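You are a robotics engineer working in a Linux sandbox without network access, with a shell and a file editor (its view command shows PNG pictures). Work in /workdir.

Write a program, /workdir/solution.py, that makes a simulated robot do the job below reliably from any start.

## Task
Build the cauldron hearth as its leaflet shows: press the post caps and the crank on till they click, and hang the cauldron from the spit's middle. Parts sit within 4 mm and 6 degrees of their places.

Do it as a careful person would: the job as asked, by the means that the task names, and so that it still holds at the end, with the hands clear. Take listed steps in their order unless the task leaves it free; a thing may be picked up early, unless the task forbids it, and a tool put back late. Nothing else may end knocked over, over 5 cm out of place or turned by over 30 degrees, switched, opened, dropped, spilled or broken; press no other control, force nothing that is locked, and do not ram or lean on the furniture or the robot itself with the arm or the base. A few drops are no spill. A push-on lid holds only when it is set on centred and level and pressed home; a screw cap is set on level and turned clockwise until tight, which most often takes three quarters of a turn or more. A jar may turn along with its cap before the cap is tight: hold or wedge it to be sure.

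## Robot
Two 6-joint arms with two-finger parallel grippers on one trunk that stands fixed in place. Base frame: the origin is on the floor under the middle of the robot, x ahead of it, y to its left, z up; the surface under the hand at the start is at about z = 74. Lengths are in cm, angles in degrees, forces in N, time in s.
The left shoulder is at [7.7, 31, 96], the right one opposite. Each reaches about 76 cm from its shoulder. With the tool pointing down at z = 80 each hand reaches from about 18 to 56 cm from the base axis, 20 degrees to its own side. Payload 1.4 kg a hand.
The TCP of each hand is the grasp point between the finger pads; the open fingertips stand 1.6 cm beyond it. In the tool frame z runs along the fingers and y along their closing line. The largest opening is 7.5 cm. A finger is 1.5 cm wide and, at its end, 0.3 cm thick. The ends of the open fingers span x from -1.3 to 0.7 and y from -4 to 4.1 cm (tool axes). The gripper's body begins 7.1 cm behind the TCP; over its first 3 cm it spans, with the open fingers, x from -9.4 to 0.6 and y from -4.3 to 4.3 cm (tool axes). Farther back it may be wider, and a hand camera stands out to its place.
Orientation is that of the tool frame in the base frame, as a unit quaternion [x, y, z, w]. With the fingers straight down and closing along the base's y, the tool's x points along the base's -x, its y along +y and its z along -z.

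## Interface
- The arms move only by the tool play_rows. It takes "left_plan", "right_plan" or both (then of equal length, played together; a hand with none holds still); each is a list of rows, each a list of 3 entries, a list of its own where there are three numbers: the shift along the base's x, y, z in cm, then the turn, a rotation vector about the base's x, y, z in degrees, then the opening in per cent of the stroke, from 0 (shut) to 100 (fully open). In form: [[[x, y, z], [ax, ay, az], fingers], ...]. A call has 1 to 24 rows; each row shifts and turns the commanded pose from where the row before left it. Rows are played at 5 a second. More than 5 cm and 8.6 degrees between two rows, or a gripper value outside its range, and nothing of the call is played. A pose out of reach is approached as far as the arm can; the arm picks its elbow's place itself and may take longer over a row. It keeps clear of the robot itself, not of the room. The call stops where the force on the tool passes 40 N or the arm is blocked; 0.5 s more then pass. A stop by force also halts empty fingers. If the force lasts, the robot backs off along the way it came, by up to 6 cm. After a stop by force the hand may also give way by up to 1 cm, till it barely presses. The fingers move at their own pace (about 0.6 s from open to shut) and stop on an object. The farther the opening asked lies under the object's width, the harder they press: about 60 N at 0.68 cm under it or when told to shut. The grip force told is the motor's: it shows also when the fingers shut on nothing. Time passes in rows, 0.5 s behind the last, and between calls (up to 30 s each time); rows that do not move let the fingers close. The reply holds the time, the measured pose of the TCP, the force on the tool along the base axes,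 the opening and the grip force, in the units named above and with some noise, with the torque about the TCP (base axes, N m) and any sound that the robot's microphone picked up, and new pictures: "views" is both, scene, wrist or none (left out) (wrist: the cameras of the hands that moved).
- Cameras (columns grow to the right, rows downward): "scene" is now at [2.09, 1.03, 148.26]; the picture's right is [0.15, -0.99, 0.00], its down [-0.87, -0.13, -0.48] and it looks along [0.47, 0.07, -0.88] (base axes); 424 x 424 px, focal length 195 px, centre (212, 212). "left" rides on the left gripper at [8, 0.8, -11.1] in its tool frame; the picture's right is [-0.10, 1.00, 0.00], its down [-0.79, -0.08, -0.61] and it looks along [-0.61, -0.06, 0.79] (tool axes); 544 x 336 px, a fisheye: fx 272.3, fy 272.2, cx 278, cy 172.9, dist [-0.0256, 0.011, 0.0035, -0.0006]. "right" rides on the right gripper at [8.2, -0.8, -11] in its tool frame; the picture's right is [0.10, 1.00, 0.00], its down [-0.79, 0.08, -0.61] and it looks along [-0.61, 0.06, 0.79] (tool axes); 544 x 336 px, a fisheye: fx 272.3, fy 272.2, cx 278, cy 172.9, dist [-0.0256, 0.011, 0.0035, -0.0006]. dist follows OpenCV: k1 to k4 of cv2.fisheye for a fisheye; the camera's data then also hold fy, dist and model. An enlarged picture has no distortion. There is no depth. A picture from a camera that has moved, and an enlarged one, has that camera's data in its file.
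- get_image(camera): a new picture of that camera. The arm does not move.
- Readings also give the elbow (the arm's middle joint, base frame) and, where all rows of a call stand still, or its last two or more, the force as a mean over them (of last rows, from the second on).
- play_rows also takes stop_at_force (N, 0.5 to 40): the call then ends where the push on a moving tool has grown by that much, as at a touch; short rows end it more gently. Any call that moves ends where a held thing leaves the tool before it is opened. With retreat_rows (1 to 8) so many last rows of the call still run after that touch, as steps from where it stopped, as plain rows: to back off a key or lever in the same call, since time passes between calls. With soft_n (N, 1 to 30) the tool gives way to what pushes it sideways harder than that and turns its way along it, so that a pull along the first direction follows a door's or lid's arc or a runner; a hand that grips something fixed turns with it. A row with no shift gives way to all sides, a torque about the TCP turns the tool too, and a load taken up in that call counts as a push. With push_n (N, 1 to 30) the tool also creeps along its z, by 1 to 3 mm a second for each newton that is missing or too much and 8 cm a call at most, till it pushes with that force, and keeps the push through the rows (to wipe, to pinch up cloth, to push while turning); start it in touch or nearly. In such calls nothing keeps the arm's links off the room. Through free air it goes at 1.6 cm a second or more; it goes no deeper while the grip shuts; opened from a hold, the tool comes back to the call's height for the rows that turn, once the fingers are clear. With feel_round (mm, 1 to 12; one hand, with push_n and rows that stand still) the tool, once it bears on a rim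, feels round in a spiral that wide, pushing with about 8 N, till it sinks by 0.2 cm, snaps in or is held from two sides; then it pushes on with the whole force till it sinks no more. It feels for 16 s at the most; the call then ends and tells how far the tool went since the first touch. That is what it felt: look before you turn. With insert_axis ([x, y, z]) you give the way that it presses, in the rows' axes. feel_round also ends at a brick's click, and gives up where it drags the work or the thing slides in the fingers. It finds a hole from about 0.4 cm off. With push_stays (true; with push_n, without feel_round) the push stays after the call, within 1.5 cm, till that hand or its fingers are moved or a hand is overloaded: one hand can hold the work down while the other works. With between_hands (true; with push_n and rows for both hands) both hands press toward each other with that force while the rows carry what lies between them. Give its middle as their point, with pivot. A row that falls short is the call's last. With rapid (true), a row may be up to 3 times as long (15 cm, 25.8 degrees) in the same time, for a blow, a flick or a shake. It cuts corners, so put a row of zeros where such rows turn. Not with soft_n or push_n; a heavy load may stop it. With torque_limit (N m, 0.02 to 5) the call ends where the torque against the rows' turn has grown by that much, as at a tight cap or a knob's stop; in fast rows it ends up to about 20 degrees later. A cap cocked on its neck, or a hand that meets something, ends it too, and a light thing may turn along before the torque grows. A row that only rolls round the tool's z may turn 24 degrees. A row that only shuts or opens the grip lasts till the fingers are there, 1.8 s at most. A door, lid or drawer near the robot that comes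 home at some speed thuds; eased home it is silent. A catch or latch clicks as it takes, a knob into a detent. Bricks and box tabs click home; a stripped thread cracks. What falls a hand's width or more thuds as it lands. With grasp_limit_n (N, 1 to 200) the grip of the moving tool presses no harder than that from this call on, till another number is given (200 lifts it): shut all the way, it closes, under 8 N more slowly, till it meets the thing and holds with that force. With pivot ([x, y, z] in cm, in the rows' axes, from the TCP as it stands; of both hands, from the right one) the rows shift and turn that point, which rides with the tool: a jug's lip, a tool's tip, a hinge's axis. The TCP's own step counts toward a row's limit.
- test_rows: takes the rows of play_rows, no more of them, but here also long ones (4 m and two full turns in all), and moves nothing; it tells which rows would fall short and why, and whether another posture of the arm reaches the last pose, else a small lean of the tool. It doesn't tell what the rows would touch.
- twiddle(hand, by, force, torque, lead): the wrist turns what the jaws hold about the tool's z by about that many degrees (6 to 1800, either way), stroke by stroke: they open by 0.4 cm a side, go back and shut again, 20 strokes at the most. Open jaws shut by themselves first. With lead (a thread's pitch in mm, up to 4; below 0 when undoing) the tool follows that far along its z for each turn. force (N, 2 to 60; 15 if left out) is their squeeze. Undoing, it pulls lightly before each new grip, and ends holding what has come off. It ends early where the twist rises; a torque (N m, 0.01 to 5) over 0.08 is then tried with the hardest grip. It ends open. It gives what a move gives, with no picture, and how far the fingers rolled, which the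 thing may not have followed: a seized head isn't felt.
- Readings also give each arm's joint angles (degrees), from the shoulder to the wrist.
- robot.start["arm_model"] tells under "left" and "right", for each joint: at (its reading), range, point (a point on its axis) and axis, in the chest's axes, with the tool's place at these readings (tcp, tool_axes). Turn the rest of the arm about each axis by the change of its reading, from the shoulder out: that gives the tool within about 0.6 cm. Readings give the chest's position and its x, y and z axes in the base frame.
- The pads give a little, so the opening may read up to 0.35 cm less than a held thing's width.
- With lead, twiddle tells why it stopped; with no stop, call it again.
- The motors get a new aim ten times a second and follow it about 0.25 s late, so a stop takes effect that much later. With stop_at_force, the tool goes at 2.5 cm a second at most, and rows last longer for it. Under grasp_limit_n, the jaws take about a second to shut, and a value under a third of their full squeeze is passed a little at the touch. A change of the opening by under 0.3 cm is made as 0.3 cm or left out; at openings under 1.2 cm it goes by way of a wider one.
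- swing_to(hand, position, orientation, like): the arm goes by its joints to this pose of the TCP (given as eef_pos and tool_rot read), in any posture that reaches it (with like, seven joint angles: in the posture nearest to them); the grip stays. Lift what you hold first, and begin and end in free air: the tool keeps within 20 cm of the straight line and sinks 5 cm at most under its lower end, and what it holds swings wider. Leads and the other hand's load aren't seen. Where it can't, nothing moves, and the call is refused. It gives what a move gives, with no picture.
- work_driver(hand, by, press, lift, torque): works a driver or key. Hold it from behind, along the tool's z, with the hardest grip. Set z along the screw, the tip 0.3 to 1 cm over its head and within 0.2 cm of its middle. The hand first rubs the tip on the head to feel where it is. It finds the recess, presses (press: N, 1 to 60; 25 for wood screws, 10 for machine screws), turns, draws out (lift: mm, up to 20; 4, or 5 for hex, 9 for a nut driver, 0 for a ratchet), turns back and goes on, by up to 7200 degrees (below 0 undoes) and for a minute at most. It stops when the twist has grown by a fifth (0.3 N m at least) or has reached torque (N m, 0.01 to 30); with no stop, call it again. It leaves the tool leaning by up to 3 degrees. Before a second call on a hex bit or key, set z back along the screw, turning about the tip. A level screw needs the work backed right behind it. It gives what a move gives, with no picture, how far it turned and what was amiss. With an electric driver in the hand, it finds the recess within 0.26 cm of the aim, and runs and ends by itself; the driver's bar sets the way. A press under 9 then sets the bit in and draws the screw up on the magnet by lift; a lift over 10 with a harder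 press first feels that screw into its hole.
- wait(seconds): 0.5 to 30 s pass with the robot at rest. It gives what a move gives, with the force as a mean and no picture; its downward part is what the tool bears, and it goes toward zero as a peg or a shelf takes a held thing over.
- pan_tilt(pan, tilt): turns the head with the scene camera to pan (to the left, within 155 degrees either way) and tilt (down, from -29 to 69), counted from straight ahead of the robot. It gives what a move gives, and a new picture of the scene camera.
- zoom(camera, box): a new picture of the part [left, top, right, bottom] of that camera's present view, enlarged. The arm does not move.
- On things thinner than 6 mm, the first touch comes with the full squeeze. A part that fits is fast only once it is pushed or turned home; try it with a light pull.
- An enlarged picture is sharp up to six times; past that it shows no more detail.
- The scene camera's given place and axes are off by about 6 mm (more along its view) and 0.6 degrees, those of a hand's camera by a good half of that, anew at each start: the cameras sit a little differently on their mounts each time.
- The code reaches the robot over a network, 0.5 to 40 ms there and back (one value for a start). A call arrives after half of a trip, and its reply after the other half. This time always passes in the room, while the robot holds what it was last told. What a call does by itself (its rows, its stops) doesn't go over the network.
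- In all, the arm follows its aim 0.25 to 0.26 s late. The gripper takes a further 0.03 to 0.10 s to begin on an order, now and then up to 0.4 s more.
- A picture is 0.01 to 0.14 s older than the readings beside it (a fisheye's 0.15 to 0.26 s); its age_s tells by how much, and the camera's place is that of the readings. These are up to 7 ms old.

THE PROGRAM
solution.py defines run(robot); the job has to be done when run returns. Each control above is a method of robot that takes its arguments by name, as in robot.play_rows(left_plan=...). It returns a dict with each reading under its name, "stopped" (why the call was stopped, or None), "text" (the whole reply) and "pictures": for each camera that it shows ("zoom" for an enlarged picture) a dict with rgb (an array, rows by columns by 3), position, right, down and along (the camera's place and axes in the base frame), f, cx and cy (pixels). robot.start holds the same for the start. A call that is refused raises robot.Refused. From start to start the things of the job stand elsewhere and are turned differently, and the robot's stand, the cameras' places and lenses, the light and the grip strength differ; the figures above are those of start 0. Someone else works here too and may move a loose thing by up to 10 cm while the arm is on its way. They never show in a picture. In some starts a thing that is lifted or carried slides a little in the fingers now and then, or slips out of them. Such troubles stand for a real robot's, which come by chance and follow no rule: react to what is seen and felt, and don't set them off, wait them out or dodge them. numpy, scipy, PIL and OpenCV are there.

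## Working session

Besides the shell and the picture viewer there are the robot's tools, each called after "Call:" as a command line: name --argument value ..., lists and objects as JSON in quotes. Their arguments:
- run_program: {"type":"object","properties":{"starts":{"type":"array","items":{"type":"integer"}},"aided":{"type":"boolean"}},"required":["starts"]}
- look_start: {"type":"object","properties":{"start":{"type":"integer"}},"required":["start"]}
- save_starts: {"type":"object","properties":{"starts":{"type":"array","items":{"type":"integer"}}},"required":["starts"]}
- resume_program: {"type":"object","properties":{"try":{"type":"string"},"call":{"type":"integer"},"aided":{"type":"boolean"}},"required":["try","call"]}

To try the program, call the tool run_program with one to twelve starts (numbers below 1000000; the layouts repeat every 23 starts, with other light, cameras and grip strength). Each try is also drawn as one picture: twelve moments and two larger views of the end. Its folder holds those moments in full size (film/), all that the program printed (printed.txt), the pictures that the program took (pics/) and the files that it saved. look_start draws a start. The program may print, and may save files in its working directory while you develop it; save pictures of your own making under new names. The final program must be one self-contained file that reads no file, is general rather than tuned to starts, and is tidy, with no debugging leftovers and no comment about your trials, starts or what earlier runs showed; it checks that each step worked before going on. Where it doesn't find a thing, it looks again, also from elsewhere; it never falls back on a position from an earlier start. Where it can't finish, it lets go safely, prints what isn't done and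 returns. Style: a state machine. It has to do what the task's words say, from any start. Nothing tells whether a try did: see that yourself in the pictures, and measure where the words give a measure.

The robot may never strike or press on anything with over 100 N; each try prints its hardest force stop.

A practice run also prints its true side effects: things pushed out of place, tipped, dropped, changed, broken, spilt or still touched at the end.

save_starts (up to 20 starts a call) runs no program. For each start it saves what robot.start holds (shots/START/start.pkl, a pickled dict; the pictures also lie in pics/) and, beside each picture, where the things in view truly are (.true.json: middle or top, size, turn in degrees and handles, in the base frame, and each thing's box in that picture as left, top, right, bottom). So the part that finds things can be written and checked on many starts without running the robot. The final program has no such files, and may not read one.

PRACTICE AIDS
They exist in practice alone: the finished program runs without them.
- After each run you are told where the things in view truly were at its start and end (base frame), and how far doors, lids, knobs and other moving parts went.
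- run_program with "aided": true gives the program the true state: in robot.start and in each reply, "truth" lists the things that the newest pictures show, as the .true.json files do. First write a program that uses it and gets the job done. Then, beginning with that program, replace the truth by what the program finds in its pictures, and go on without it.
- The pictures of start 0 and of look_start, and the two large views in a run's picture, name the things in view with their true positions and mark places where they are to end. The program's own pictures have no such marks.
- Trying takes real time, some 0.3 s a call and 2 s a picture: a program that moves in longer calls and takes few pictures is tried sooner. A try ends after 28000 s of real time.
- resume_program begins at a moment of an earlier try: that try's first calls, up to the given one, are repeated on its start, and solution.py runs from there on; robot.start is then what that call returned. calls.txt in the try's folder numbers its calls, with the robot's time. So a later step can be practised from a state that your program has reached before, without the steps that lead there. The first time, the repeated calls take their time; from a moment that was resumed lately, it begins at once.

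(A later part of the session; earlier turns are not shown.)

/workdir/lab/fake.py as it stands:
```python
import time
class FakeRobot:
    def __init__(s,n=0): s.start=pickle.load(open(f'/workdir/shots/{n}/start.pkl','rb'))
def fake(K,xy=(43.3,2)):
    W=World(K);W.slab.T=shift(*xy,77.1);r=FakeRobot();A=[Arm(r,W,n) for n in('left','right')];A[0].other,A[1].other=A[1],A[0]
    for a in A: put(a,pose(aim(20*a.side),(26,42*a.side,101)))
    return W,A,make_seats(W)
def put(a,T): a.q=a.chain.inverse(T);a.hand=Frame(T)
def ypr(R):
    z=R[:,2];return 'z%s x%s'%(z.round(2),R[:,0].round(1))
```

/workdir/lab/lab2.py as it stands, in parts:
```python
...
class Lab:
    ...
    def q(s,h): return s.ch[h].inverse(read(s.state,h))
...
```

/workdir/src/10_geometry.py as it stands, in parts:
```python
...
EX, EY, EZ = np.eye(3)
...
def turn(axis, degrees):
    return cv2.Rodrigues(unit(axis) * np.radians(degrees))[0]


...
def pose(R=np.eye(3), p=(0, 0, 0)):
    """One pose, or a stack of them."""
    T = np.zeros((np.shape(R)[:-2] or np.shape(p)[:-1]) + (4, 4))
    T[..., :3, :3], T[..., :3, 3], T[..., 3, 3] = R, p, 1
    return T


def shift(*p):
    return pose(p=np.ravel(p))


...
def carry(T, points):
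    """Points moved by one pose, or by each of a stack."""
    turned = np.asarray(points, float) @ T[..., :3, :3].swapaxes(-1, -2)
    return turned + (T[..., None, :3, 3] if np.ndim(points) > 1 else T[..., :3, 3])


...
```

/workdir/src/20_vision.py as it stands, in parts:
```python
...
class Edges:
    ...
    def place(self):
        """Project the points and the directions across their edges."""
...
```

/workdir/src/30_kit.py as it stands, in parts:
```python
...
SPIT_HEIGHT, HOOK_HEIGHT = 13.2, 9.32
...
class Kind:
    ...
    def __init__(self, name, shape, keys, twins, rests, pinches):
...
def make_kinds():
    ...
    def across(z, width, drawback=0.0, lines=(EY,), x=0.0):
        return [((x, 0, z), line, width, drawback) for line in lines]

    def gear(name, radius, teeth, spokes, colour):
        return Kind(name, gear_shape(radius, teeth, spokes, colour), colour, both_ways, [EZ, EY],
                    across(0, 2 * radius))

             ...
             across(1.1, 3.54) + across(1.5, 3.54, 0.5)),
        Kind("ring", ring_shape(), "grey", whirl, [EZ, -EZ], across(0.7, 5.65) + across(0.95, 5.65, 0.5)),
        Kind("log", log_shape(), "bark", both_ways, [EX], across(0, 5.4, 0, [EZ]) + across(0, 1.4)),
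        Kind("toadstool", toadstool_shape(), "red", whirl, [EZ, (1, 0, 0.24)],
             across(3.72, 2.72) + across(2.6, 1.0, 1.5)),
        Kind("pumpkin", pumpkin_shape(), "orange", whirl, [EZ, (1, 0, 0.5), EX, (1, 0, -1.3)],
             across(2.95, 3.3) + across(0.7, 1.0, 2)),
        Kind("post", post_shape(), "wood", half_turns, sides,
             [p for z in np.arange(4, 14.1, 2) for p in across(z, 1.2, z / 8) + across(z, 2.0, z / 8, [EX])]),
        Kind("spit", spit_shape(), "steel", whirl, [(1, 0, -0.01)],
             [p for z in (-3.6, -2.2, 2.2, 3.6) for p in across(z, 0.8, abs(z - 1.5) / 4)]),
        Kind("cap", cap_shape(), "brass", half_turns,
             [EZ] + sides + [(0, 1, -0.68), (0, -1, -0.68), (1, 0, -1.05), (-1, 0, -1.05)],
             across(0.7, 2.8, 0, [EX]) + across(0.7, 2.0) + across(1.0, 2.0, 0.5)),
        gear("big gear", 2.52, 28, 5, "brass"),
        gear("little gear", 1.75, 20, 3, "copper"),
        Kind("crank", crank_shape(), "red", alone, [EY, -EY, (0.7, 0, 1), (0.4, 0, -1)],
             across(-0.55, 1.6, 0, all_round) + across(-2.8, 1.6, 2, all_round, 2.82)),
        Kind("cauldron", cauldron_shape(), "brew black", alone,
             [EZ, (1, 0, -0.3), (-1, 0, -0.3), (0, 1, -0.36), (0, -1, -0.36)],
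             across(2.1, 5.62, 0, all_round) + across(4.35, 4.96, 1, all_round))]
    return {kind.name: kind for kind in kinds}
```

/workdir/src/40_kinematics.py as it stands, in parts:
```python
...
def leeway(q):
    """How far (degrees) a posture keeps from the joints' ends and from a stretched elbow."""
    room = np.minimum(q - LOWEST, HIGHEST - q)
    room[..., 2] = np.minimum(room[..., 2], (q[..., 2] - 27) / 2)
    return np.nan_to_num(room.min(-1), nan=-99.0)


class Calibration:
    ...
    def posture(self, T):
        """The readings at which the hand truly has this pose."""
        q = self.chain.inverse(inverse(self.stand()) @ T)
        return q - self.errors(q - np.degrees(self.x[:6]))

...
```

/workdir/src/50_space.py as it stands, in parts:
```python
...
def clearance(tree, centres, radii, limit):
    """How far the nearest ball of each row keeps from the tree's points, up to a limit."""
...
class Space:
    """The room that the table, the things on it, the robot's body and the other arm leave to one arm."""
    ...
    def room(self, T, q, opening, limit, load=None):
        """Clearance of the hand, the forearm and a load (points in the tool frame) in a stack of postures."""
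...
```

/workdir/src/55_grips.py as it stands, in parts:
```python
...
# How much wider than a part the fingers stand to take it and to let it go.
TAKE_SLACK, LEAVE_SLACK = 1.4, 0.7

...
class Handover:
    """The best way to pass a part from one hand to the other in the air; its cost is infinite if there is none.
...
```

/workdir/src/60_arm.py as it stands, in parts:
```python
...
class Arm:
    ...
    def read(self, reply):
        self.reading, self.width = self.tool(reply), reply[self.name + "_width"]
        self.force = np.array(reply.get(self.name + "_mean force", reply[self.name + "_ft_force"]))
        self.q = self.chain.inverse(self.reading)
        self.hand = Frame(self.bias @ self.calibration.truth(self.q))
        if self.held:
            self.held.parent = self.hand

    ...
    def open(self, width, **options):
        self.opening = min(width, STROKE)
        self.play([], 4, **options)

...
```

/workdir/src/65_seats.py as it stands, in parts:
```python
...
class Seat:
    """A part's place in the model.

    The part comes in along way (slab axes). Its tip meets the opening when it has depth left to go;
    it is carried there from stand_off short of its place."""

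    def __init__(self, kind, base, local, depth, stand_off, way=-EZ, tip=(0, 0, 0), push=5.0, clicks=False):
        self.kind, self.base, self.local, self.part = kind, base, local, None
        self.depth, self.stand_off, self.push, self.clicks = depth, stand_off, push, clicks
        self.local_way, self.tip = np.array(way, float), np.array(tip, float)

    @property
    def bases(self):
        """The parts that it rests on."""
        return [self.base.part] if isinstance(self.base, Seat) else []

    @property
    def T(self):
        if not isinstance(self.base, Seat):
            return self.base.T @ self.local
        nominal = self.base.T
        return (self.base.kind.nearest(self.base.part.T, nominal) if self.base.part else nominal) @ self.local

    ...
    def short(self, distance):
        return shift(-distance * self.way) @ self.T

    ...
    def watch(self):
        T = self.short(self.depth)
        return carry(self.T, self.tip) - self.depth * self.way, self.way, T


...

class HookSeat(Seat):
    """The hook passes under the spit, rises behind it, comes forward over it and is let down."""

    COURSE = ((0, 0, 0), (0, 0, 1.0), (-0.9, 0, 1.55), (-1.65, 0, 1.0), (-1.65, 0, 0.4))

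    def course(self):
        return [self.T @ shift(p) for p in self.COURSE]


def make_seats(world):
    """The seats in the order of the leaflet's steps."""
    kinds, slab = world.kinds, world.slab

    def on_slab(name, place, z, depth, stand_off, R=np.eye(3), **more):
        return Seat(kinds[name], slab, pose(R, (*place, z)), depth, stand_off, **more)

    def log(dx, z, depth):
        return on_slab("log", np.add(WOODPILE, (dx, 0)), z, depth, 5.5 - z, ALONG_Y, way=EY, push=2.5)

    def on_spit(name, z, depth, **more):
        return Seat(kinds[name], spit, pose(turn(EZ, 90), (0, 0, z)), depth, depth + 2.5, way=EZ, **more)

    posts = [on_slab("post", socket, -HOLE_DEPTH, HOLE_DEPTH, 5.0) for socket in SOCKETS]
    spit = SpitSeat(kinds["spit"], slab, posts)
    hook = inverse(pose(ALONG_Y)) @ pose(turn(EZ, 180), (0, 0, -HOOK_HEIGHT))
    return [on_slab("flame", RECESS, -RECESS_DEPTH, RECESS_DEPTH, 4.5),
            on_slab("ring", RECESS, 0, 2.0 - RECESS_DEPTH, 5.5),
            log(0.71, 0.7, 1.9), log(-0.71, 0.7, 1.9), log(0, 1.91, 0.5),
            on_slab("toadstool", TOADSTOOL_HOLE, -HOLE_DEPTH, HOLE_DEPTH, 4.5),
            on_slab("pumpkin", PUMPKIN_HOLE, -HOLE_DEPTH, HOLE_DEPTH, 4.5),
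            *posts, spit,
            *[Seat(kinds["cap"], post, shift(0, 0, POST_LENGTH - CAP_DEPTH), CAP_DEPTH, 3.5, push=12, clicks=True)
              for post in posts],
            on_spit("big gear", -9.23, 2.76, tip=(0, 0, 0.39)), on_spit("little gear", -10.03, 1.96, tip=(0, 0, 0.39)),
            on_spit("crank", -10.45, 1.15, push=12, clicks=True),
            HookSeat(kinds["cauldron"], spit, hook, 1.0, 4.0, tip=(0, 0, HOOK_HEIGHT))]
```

```bash
cd /workdir; python3 - <<'E'
p='/workdir/src/30_kit.py';s=open(p).read()
s=s.replace("across(0, 2 * radius))","across(0, 2 * radius) + across(0.42, 2 * radius, 1.5))")
s=s.replace("across(z, 1.2, z / 8) + across(z, 2.0, z / 8, [EX])","across(z, 1.2, z / 3 - 1) + across(z, 2.0, z / 3 - 1, [EX])")
s=s.replace("across(-2.8, 1.6, 2, all_round, 2.82)","across(-2.8, 1.6, 1, all_round, 2.82)")
open(p,'w').write(s)
p='/workdir/src/65_seats.py';s=open(p).read()
s=s.replace('''    def __init__(self, kind, base, local, depth, stand_off, way=-EZ, tip=(0, 0, 0), push=5.0, clicks=False):
        self.kind, self.base, self.local, self.part = kind, base, local, None
''','''    def __init__(self, kind, base, local, depth, stand_off, way=-EZ, tip=(0, 0, 0), push=5.0, clicks=False,
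                 turns=((0, 0.0),)):
        self.kind, self.base, self.local, self.part = kind, base, local, None
        self.turns, self.turn = turns, 0
''')
s=s.replace('''    The part comes in along way (slab axes). Its tip meets the opening when it has depth left to go;
    it is carried there from stand_off short of its place."""''','''    The part comes in along way (in its own axes). Its tip meets the opening when it has depth left to go;
    it is carried there from stand_off short of its place. turns are the angles about its own z at which
    it may be put on, each with its drawback."""''')
s=s.replace("if self.base.part else nominal) @ self.local","if self.base.part else nominal) @ self.turned()")
s=s.replace('''    @property
    def way(self):''','''    def turned(self):
        return self.local @ pose(turn(EZ, self.turn))

    @property
    def way(self):''')
s=s.replace('''        T = self.short(self.depth)
        return carry(self.T, self.tip) - self.depth * self.way, self.way, T
''','''        T = self.course()[-2]
        return carry(T, self.tip), self.way, T

    def costs(self, grips, space):
        """For each grip the least that speaks against it here, and the turn and the twin that go with that."""
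        costs = []
        for self.turn, drawback in self.turns:
            costs.append(grips.costs(space, self.course(), LEAVE_SLACK, self.watch()) + drawback)
        best = np.hstack(costs).argmin(1)
        return np.hstack(costs).min(1), np.array(self.turns)[best // costs[0].shape[1], 0], best % costs[0].shape[1]
''')
a=s.index("class HookSeat");b=s.index("def make_seats")
s=s[:a]+'''class HookSeat(Seat):
    """The hook leans and passes under the spit, rises behind it, and the pot swings in under it."""

    # From the seat outward: the lean, and the x and z of the spit's axis in the cauldron's frame.
    COURSE = ((0, 0, HOOK_HEIGHT), (0, 0.05, 8.7), (20, 0.05, 8.7), (40, 0.05, 8.7), (40, 0.25, 8.1), (40, 1.0, 7.8),
              (40, 1.7, 8.3), (40, 1.7, 9.6), (40, 1.1, 10.7), (40, 0, 11.2), (40, -2.0, 11.2), (40, -4.0, 11.0))
    MIRRORED = ((0, 0, HOOK_HEIGHT), (0, 0.05, 8.7), (0, 0.25, 8.1), (0, 1.0, 7.8), (0, 2.5, 7.8), (0, 4.5, 7.8))

    def course(self):
        pivot = self.T @ shift(0, 0, HOOK_HEIGHT)
        return [pivot @ pose(turn(EY, -lean)) @ shift(-x, 0, -z)
                for lean, x, z in (self.MIRRORED if self.turn else self.COURSE)]


'''+s[b:]
s=s.replace('''on_spit("crank", -10.45, 1.15, push=12, clicks=True),''','''on_spit("crank", -10.45, 1.15, push=12, clicks=True,
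                    turns=[(a, abs(a) / 45) for a in (0, 45, -45, 90, -90, 135, -135)]),''')
s=s.replace("tip=(0, 0, HOOK_HEIGHT))]","tip=(0, 0, HOOK_HEIGHT), turns=((0, 0.0), (180, 25.0)))]")
open(p,'w').write(s)
E
cat > src/68_plan.py <<'E'
def plan_pick(arms, part, seat, barred):
    """The arm, the grip and its twin with which a part is best taken to its seat; None if there are none.

    barred are the hand poses, in the part's frame, that have been tried in vain."""
    grips, lift = part.kind.grips, [shift(0, 0, h) @ part.T for h in (0, 1.5, 3)]
    picks, places, best = {}, {}, (np.inf, None)
    for arm in arms:
        space = Space(arm, [part], alone=True)
        picks[arm] = grips.costs(space, lift, TAKE_SLACK) + grips.drawbacks[:, None]
        for T in barred:
            picks[arm] += 4 * (np.abs(part.T @ grips.poses - T).max((2, 3)) < 0.6)
        places[arm] = seat.costs(grips, space)[0]
        total = picks[arm].min(1) + places[arm]
        best = min(best, (total.min(), (arm, total.argmin())), key=lambda b: b[0])
    for arm in arms:
        if picks[arm].min() + places[arm.other].min() + PASSING_COST < best[0]:
            passing = Handover(arm, grips, picks[arm].min(1), arm.other, grips, places[arm.other] + grips.drawbacks)
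            if passing.cost + PASSING_COST < best[0]:
                best = (passing.cost + PASSING_COST, (arm, passing.give))
    if best[1] is None:
        return None
    arm, k = best[1]
    return arm, k, picks[arm][k].argmin()


E
sed -i 's/^TAKE_SLACK, LEAVE_SLACK = 1.4, 0.7/TAKE_SLACK, LEAVE_SLACK = 1.4, 0.7\nPASSING_COST = 10.0/' src/55_grips.py
cat > o19.py <<'E'
from lab.v import *
exec(open('lab/fake.py').read())
K=make_kinds()
for xy in ((43.3,2),(48.3,12),(48.3,-3),(43.3,12),(43.3,-3)):
    W,A,S=fake(K,xy);print(xy)
    for s in S:
        p=next(p for p in W.parts if p.kind is s.kind and p.seat is None);G=s.kind.grips;t=time.time();o=''
        for a in A if s.kind.name in('post','little gear','crank','cauldron') else ():
            sp=Space(a,[p],True);pl,tu,tw=s.costs(G,sp);c=pl+G.drawbacks
            o+=' %s n=%d %.1f'%(a.name[0],np.isfinite(pl).sum(),c.min())
            if p.found:
                pk=G.costs(sp,[shift(0,0,h)@p.T for h in (0,2,4)],TAKE_SLACK);c=pk.min(1)+c
                o+=' both %.1f'%c.min()
            k=c.argmin();s.turn=tu[k]
            if np.isfinite(c[k]): o+=' turn %d pad %s %s |'%(tu[k],carry(G.poses[k,0],(0,0,.9)).round(1),(s.T@G.poses[k,tw[k]])[:3,2].round(1))
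        if o: print(' %-11s'%s.kind.name,o,'%.1fs'%(time.time()-t))
        p.T=s.T;p.found=True;p.seat=s;s.part=p
E
python3 o19.py
```

```text
(43.3, 2)
 post         l n=224 3.8 both 6.4 turn 0 pad [0.2 0.  9.5] [ 0.3  0.  -0.9] | r n=138 5.5 both inf 2.2s
 post         l n=89 5.4 both 6.8 turn 0 pad [-0.3  0.   6.2] [ 0.8  0.  -0.6] | r n=261 3.8 both inf 2.1s
 little gear  l n=6 11.0 both inf r n=23 7.1 both 12.6 turn 0 pad [-0.3  0.   0.6] [ 0.5  0.6 -0.5] | 3.9s
 crank        l n=146 7.7 both inf r n=553 2.9 both 10.8 turn -90 pad [ 2.8 -0.3 -2.9] [ 0.   0.3 -0.9] | 3.8s
 cauldron     l n=11 29.5 turn 180 pad [0.4 0.2 4.1] [ 0.7  0.4 -0.5] | r n=12 29.0 turn 180 pad [0.  0.  4.4] [ 0.7 -0.4 -0.5] | 0.9s
(48.3, 12)
 post         l n=187 4.0 both 6.9 turn 0 pad [0.2 0.  9.5] [ 0.3  0.  -0.9] | r n=52 9.6 both inf 1.5s
 post         l n=113 5.4 both 14.7 turn 0 pad [ 0.  -0.2 11.6] [ 0.  -0.5 -0.9] | r n=124 4.1 both inf 1.5s
 little gear  l n=8 10.8 both inf r n=27 7.0 both 12.9 turn 0 pad [-0.3  0.   0.6] [ 0.7  0.6 -0.2] | 3.8s
 crank        l n=235 5.5 both inf r n=570 3.5 both 11.1 turn -135 pad [ 2.8 -0.3 -2.9] [ 0.7  0.3 -0.7] | 3.8s
 cauldron     l n=5 31.5 turn 180 pad [0.5 0.  1.9] [ 0.9 -0.  -0.3] | r n=5 31.6 turn 180 pad [0.5 0.  1.9] [ 0.9 -0.  -0.3] | 0.5s
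(48.3, -3)
 post         l n=191 3.9 both 7.0 turn 0 pad [0.4 0.  5.8] [ 0.9  0.  -0.5] | r n=132 5.5 both inf 1.9s
 post         l n=64 5.8 both 7.6 turn 0 pad [-0.3  0.   6.2] [ 0.8  0.  -0.6] | r n=256 3.9 both inf 1.8s
 little gear  l n=3 13.8 both inf r n=21 7.3 both 13.0 turn 0 pad [-0.3  0.   0.6] [ 0.5  0.6 -0.5] | 3.6s
 crank        l n=119 5.5 both inf r n=547 2.9 both 11.1 turn -135 pad [ 2.8 -0.3 -2.9] [ 0.7  0.3 -0.7] | 3.3s
 cauldron     l n=11 29.7 turn 180 pad [0.4 0.2 4.1] [ 0.7  0.4 -0.5] | r n=12 30.0 turn 180 pad [0.  0.  4.4] [ 0.7 -0.4 -0.5] | 0.7s
(43.3, 12)
 post         l n=202 4.0 both 6.4 turn 0 pad [0.2 0.  9.5] [ 0.3  0.  -0.9] | r n=86 6.9 both inf 2.0s
 post         l n=141 5.4 both 6.2 turn 0 pad [-0.3  0.   6.2] [ 0.8  0.  -0.6] | r n=148 3.9 both inf 1.8s
 little gear  l n=8 10.9 both inf r n=27 7.3 both 13.1 turn 0 pad [-0.3  0.   0.6] [ 0.7  0.6 -0.2] | 3.5s
 crank        l n=218 6.1 both inf r n=535 3.6 both 11.1 turn -135 pad [ 2.8 -0.3 -2.9] [ 0.7  0.3 -0.7] | 3.6s
 cauldron     l n=10 31.5 turn 180 pad [0.5 0.  1.9] [ 0.9 -0.  -0.3] | r n=5 31.5 turn 180 pad [0.5 0.  1.9] [ 0.9 -0.  -0.3] | 0.7s
(43.3, -3)
 post         l n=219 3.8 both 5.3 turn 0 pad [0. 0. 6.] [ 0.  -0.8 -0.6] | r n=156 5.5 both 20.0 turn 0 pad [-0.   0.4 14. ] [0. 1. 0.] | 2.2s
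 post         l n=77 5.6 both 6.0 turn 0 pad [-0.3  0.   6.2] [ 0.8  0.  -0.6] | r n=286 3.8 both 14.3 turn 0 pad [ 0.  -0.5 11.9] [ 0.   1.  -0.2] | 2.1s
 little gear  l n=5 11.4 both inf r n=21 7.3 both 12.5 turn 0 pad [-0.3  0.   0.6] [ 0.5  0.6 -0.5] | 3.8s
 crank        l n=107 6.6 both inf r n=535 2.9 both 10.8 turn -90 pad [ 2.8 -0.3 -2.9] [ 0.   0.3 -0.9] | 3.3s
 cauldron     l n=11 29.4 turn 180 pad [0.4 0.2 4.1] [ 0.7  0.4 -0.5] | r n=12 29.1 turn 180 pad [0.  0.  4.4] [ 0.7 -0.4 -0.5] | 1.0s
```

```bash
cd /workdir; cat > o20.py <<'E'
from lab.v import *
exec(open('lab/fake.py').read())
K=make_kinds()
for xy in ((43.3,2),(48.3,-3)):
  W,A,S=fake(K,xy)
  for s in S[:-1]:
    p=next(p for p in W.parts if p.kind is s.kind and p.seat is None);p.T=s.T;p.found=True;p.seat=s;s.part=p
  s=S[-1];G=s.kind.grips
  for a in A:
    sp=Space(a,[],True)
    for k in range(len(G.poses)):
        g=G.poses[k,0]
        if g[1,1]<-.99 and g[0,2]<-.9 and g[2,2]<.1 and g[2,0]<0 and G.widths[k]>5 and abs(carry(g,(0,0,.9))[0])<.01:
            T=np.array(s.course())@g;q=a.calibration.posture(T)
            print(a.name,g[:3,2].round(2),G.drawbacks[k],'\n  lee',leeway(q).round(),q[0].round(),q[-1].round(),'\n  room',sp.room(T,np.nan_to_num(q),5.62,1.5).round(2))
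  sp=Space(a,[],True);print([round(clearance(sp.tree,carry(T,s.kind.shape.dots)[None],np.zeros(len(s.kind.shape.dots)),2)[0],2) for T in s.course()])
E
python3 o20.py | sed 's/np.float64//g'
```

```text
left [-1. -0.  0.] 0.4 
  lee [-3. -2. 41. 44. 44. 43. 43. 44. 45. 46. 47. 47.] [ 51.  53. 128. -91. 141.  -0.] [ 54.  17. 121.   6. 128.  41.] 
  room [-2.42 -1.8   1.5   1.5   1.5   1.5   1.5   1.5   1.5   1.5   1.5   1.5 ]
left [-0.98 -0.   -0.17] 0.4 
  lee [22. 24. 47. 39. 39. 38. 38. 40. 41. 42. 43. 43.] [ 50.  42. 129. -66. 139.  12.] [ 50.  20. 113.  19. 120.  42.] 
  room [-0.07  0.55  1.5   1.5   1.5   1.01  0.68  1.11  1.5   1.5   1.5   1.5 ]
left [-0.94 -0.   -0.34] 0.4 
  lee [44. 44. 43. 34. 33. 32. 33. 34. 36. 37. 38. 38.] [ 48.  35. 125. -41. 134.  21.] [ 47.  24. 103.  32. 111.  43.] 
  room [ 1.33  1.2   1.21  1.21  0.84  0.04 -0.37 -0.1   0.53  1.28  1.5   1.5 ]
right [-1. -0.  0.] 0.4 
  lee [ 3.  4. 38. 40. 39. 38. 39. 40. 41. 42. 42. 42.] [ 55.  55. 120. -85. 145.  -0.] [ 57.  24. 112.  12. 130.  45.] 
  room [-2.42 -1.8   1.5   1.5   1.5   1.5   1.5   1.5   1.5   1.5   1.5   1.5 ]
right [-0.98 -0.   -0.17] 0.4 
  lee [29. 30. 43. 35. 34. 33. 34. 35. 36. 37. 38. 38.] [ 54.  45. 120. -59. 142.  13.] [ 54.  26. 103.  25. 121.  46.] 
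  room [-0.07  0.55  1.5   1.5   1.5   1.01  0.68  1.11  1.5   1.5   1.5   1.5 ]
right [-0.94 -0.   -0.34] 0.4 
  lee [40. 40. 38. 29. 28. 27. 28. 29. 31. 32. 33. 33.] [ 52.  39. 116. -34. 138.  24.] [ 51.  30.  94.  36. 113.  46.] 
  room [ 1.33  1.2   1.21  1.21  0.84  0.04 -0.37 -0.1   0.53  1.28  1.5   1.5 ]
[(0.06), (0.3), (0.29), (0.28), (0.4), (0.59), (0.54), (0.5), (0.61), (0.73), (1.42), (2.0)]
left [-1. -0.  0.] 0.4 
  lee [11. 12. 41. 34. 33. 32. 32. 34. 35. 36. 37. 38.] [ 50.  58. 109. -77. 140.  -0.] [ 52.  30. 102.  11. 127.  40.] 
  room [-2.42 -1.8   1.5   1.5   1.5   1.5   1.5   1.5   1.5   1.5   1.5   1.5 ]
left [-0.98 -0.   -0.17] 0.4 
  lee [34. 35. 37. 28. 27. 26. 26. 28. 30. 31. 32. 32.] [ 49.  50. 109. -54. 138.  11.] [ 49.  33.  92.  26. 119.  42.] 
  room [-0.07  0.55  1.5   1.5   1.5   1.01  0.68  1.11  1.5   1.5   1.5   1.5 ]
left [-0.94 -0.   -0.34] 0.4 
  lee [39. 39. 32. 21. 19. 18. 19. 21. 23. 24. 26. 27.] [ 48.  45. 105. -31. 134.  21.] [ 46.  38.  80.  40. 111.  42.] 
  room [ 1.33  1.2   1.21  1.21  0.84  0.04 -0.37 -0.1   0.53  1.28  1.5   1.5 ]
right [-1. -0.  0.] 0.4 
  lee [ 2.  3. 47. 41. 40. 39. 39. 41. 42. 43. 44. 45.] [ 44.  54. 122. -86. 134.  -0.] [ 46.  22. 116.   3. 124.  34.] 
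  room [-2.42 -1.8   1.5   1.5   1.5   1.5   1.5   1.5   1.5   1.5   1.5   1.5 ]
right [-0.98 -0.   -0.17] 0.4 
  lee [25. 26. 44. 35. 34. 34. 34. 35. 37. 38. 39. 40.] [ 43.  45. 122. -63. 133.   9.] [ 44.  24. 106.  18. 116.  36.] 
  room [-0.07  0.55  1.5   1.5   1.5   1.01  0.68  1.11  1.5   1.5   1.5   1.5 ]
right [-0.94 -0.   -0.34] 0.4 
  lee [45. 45. 39. 29. 28. 27. 27. 29. 31. 32. 33. 34.] [ 42.  39. 118. -41. 129.  17.] [ 41.  29.  95.  32. 109.  37.] 
  room [ 1.33  1.2   1.21  1.21  0.84  0.04 -0.37 -0.1   0.53  1.28  1.5   1.5 ]
[(0.06), (0.3), (0.29), (0.28), (0.4), (0.59), (0.54), (0.5), (0.61), (0.73), (1.42), (2.0)]
```

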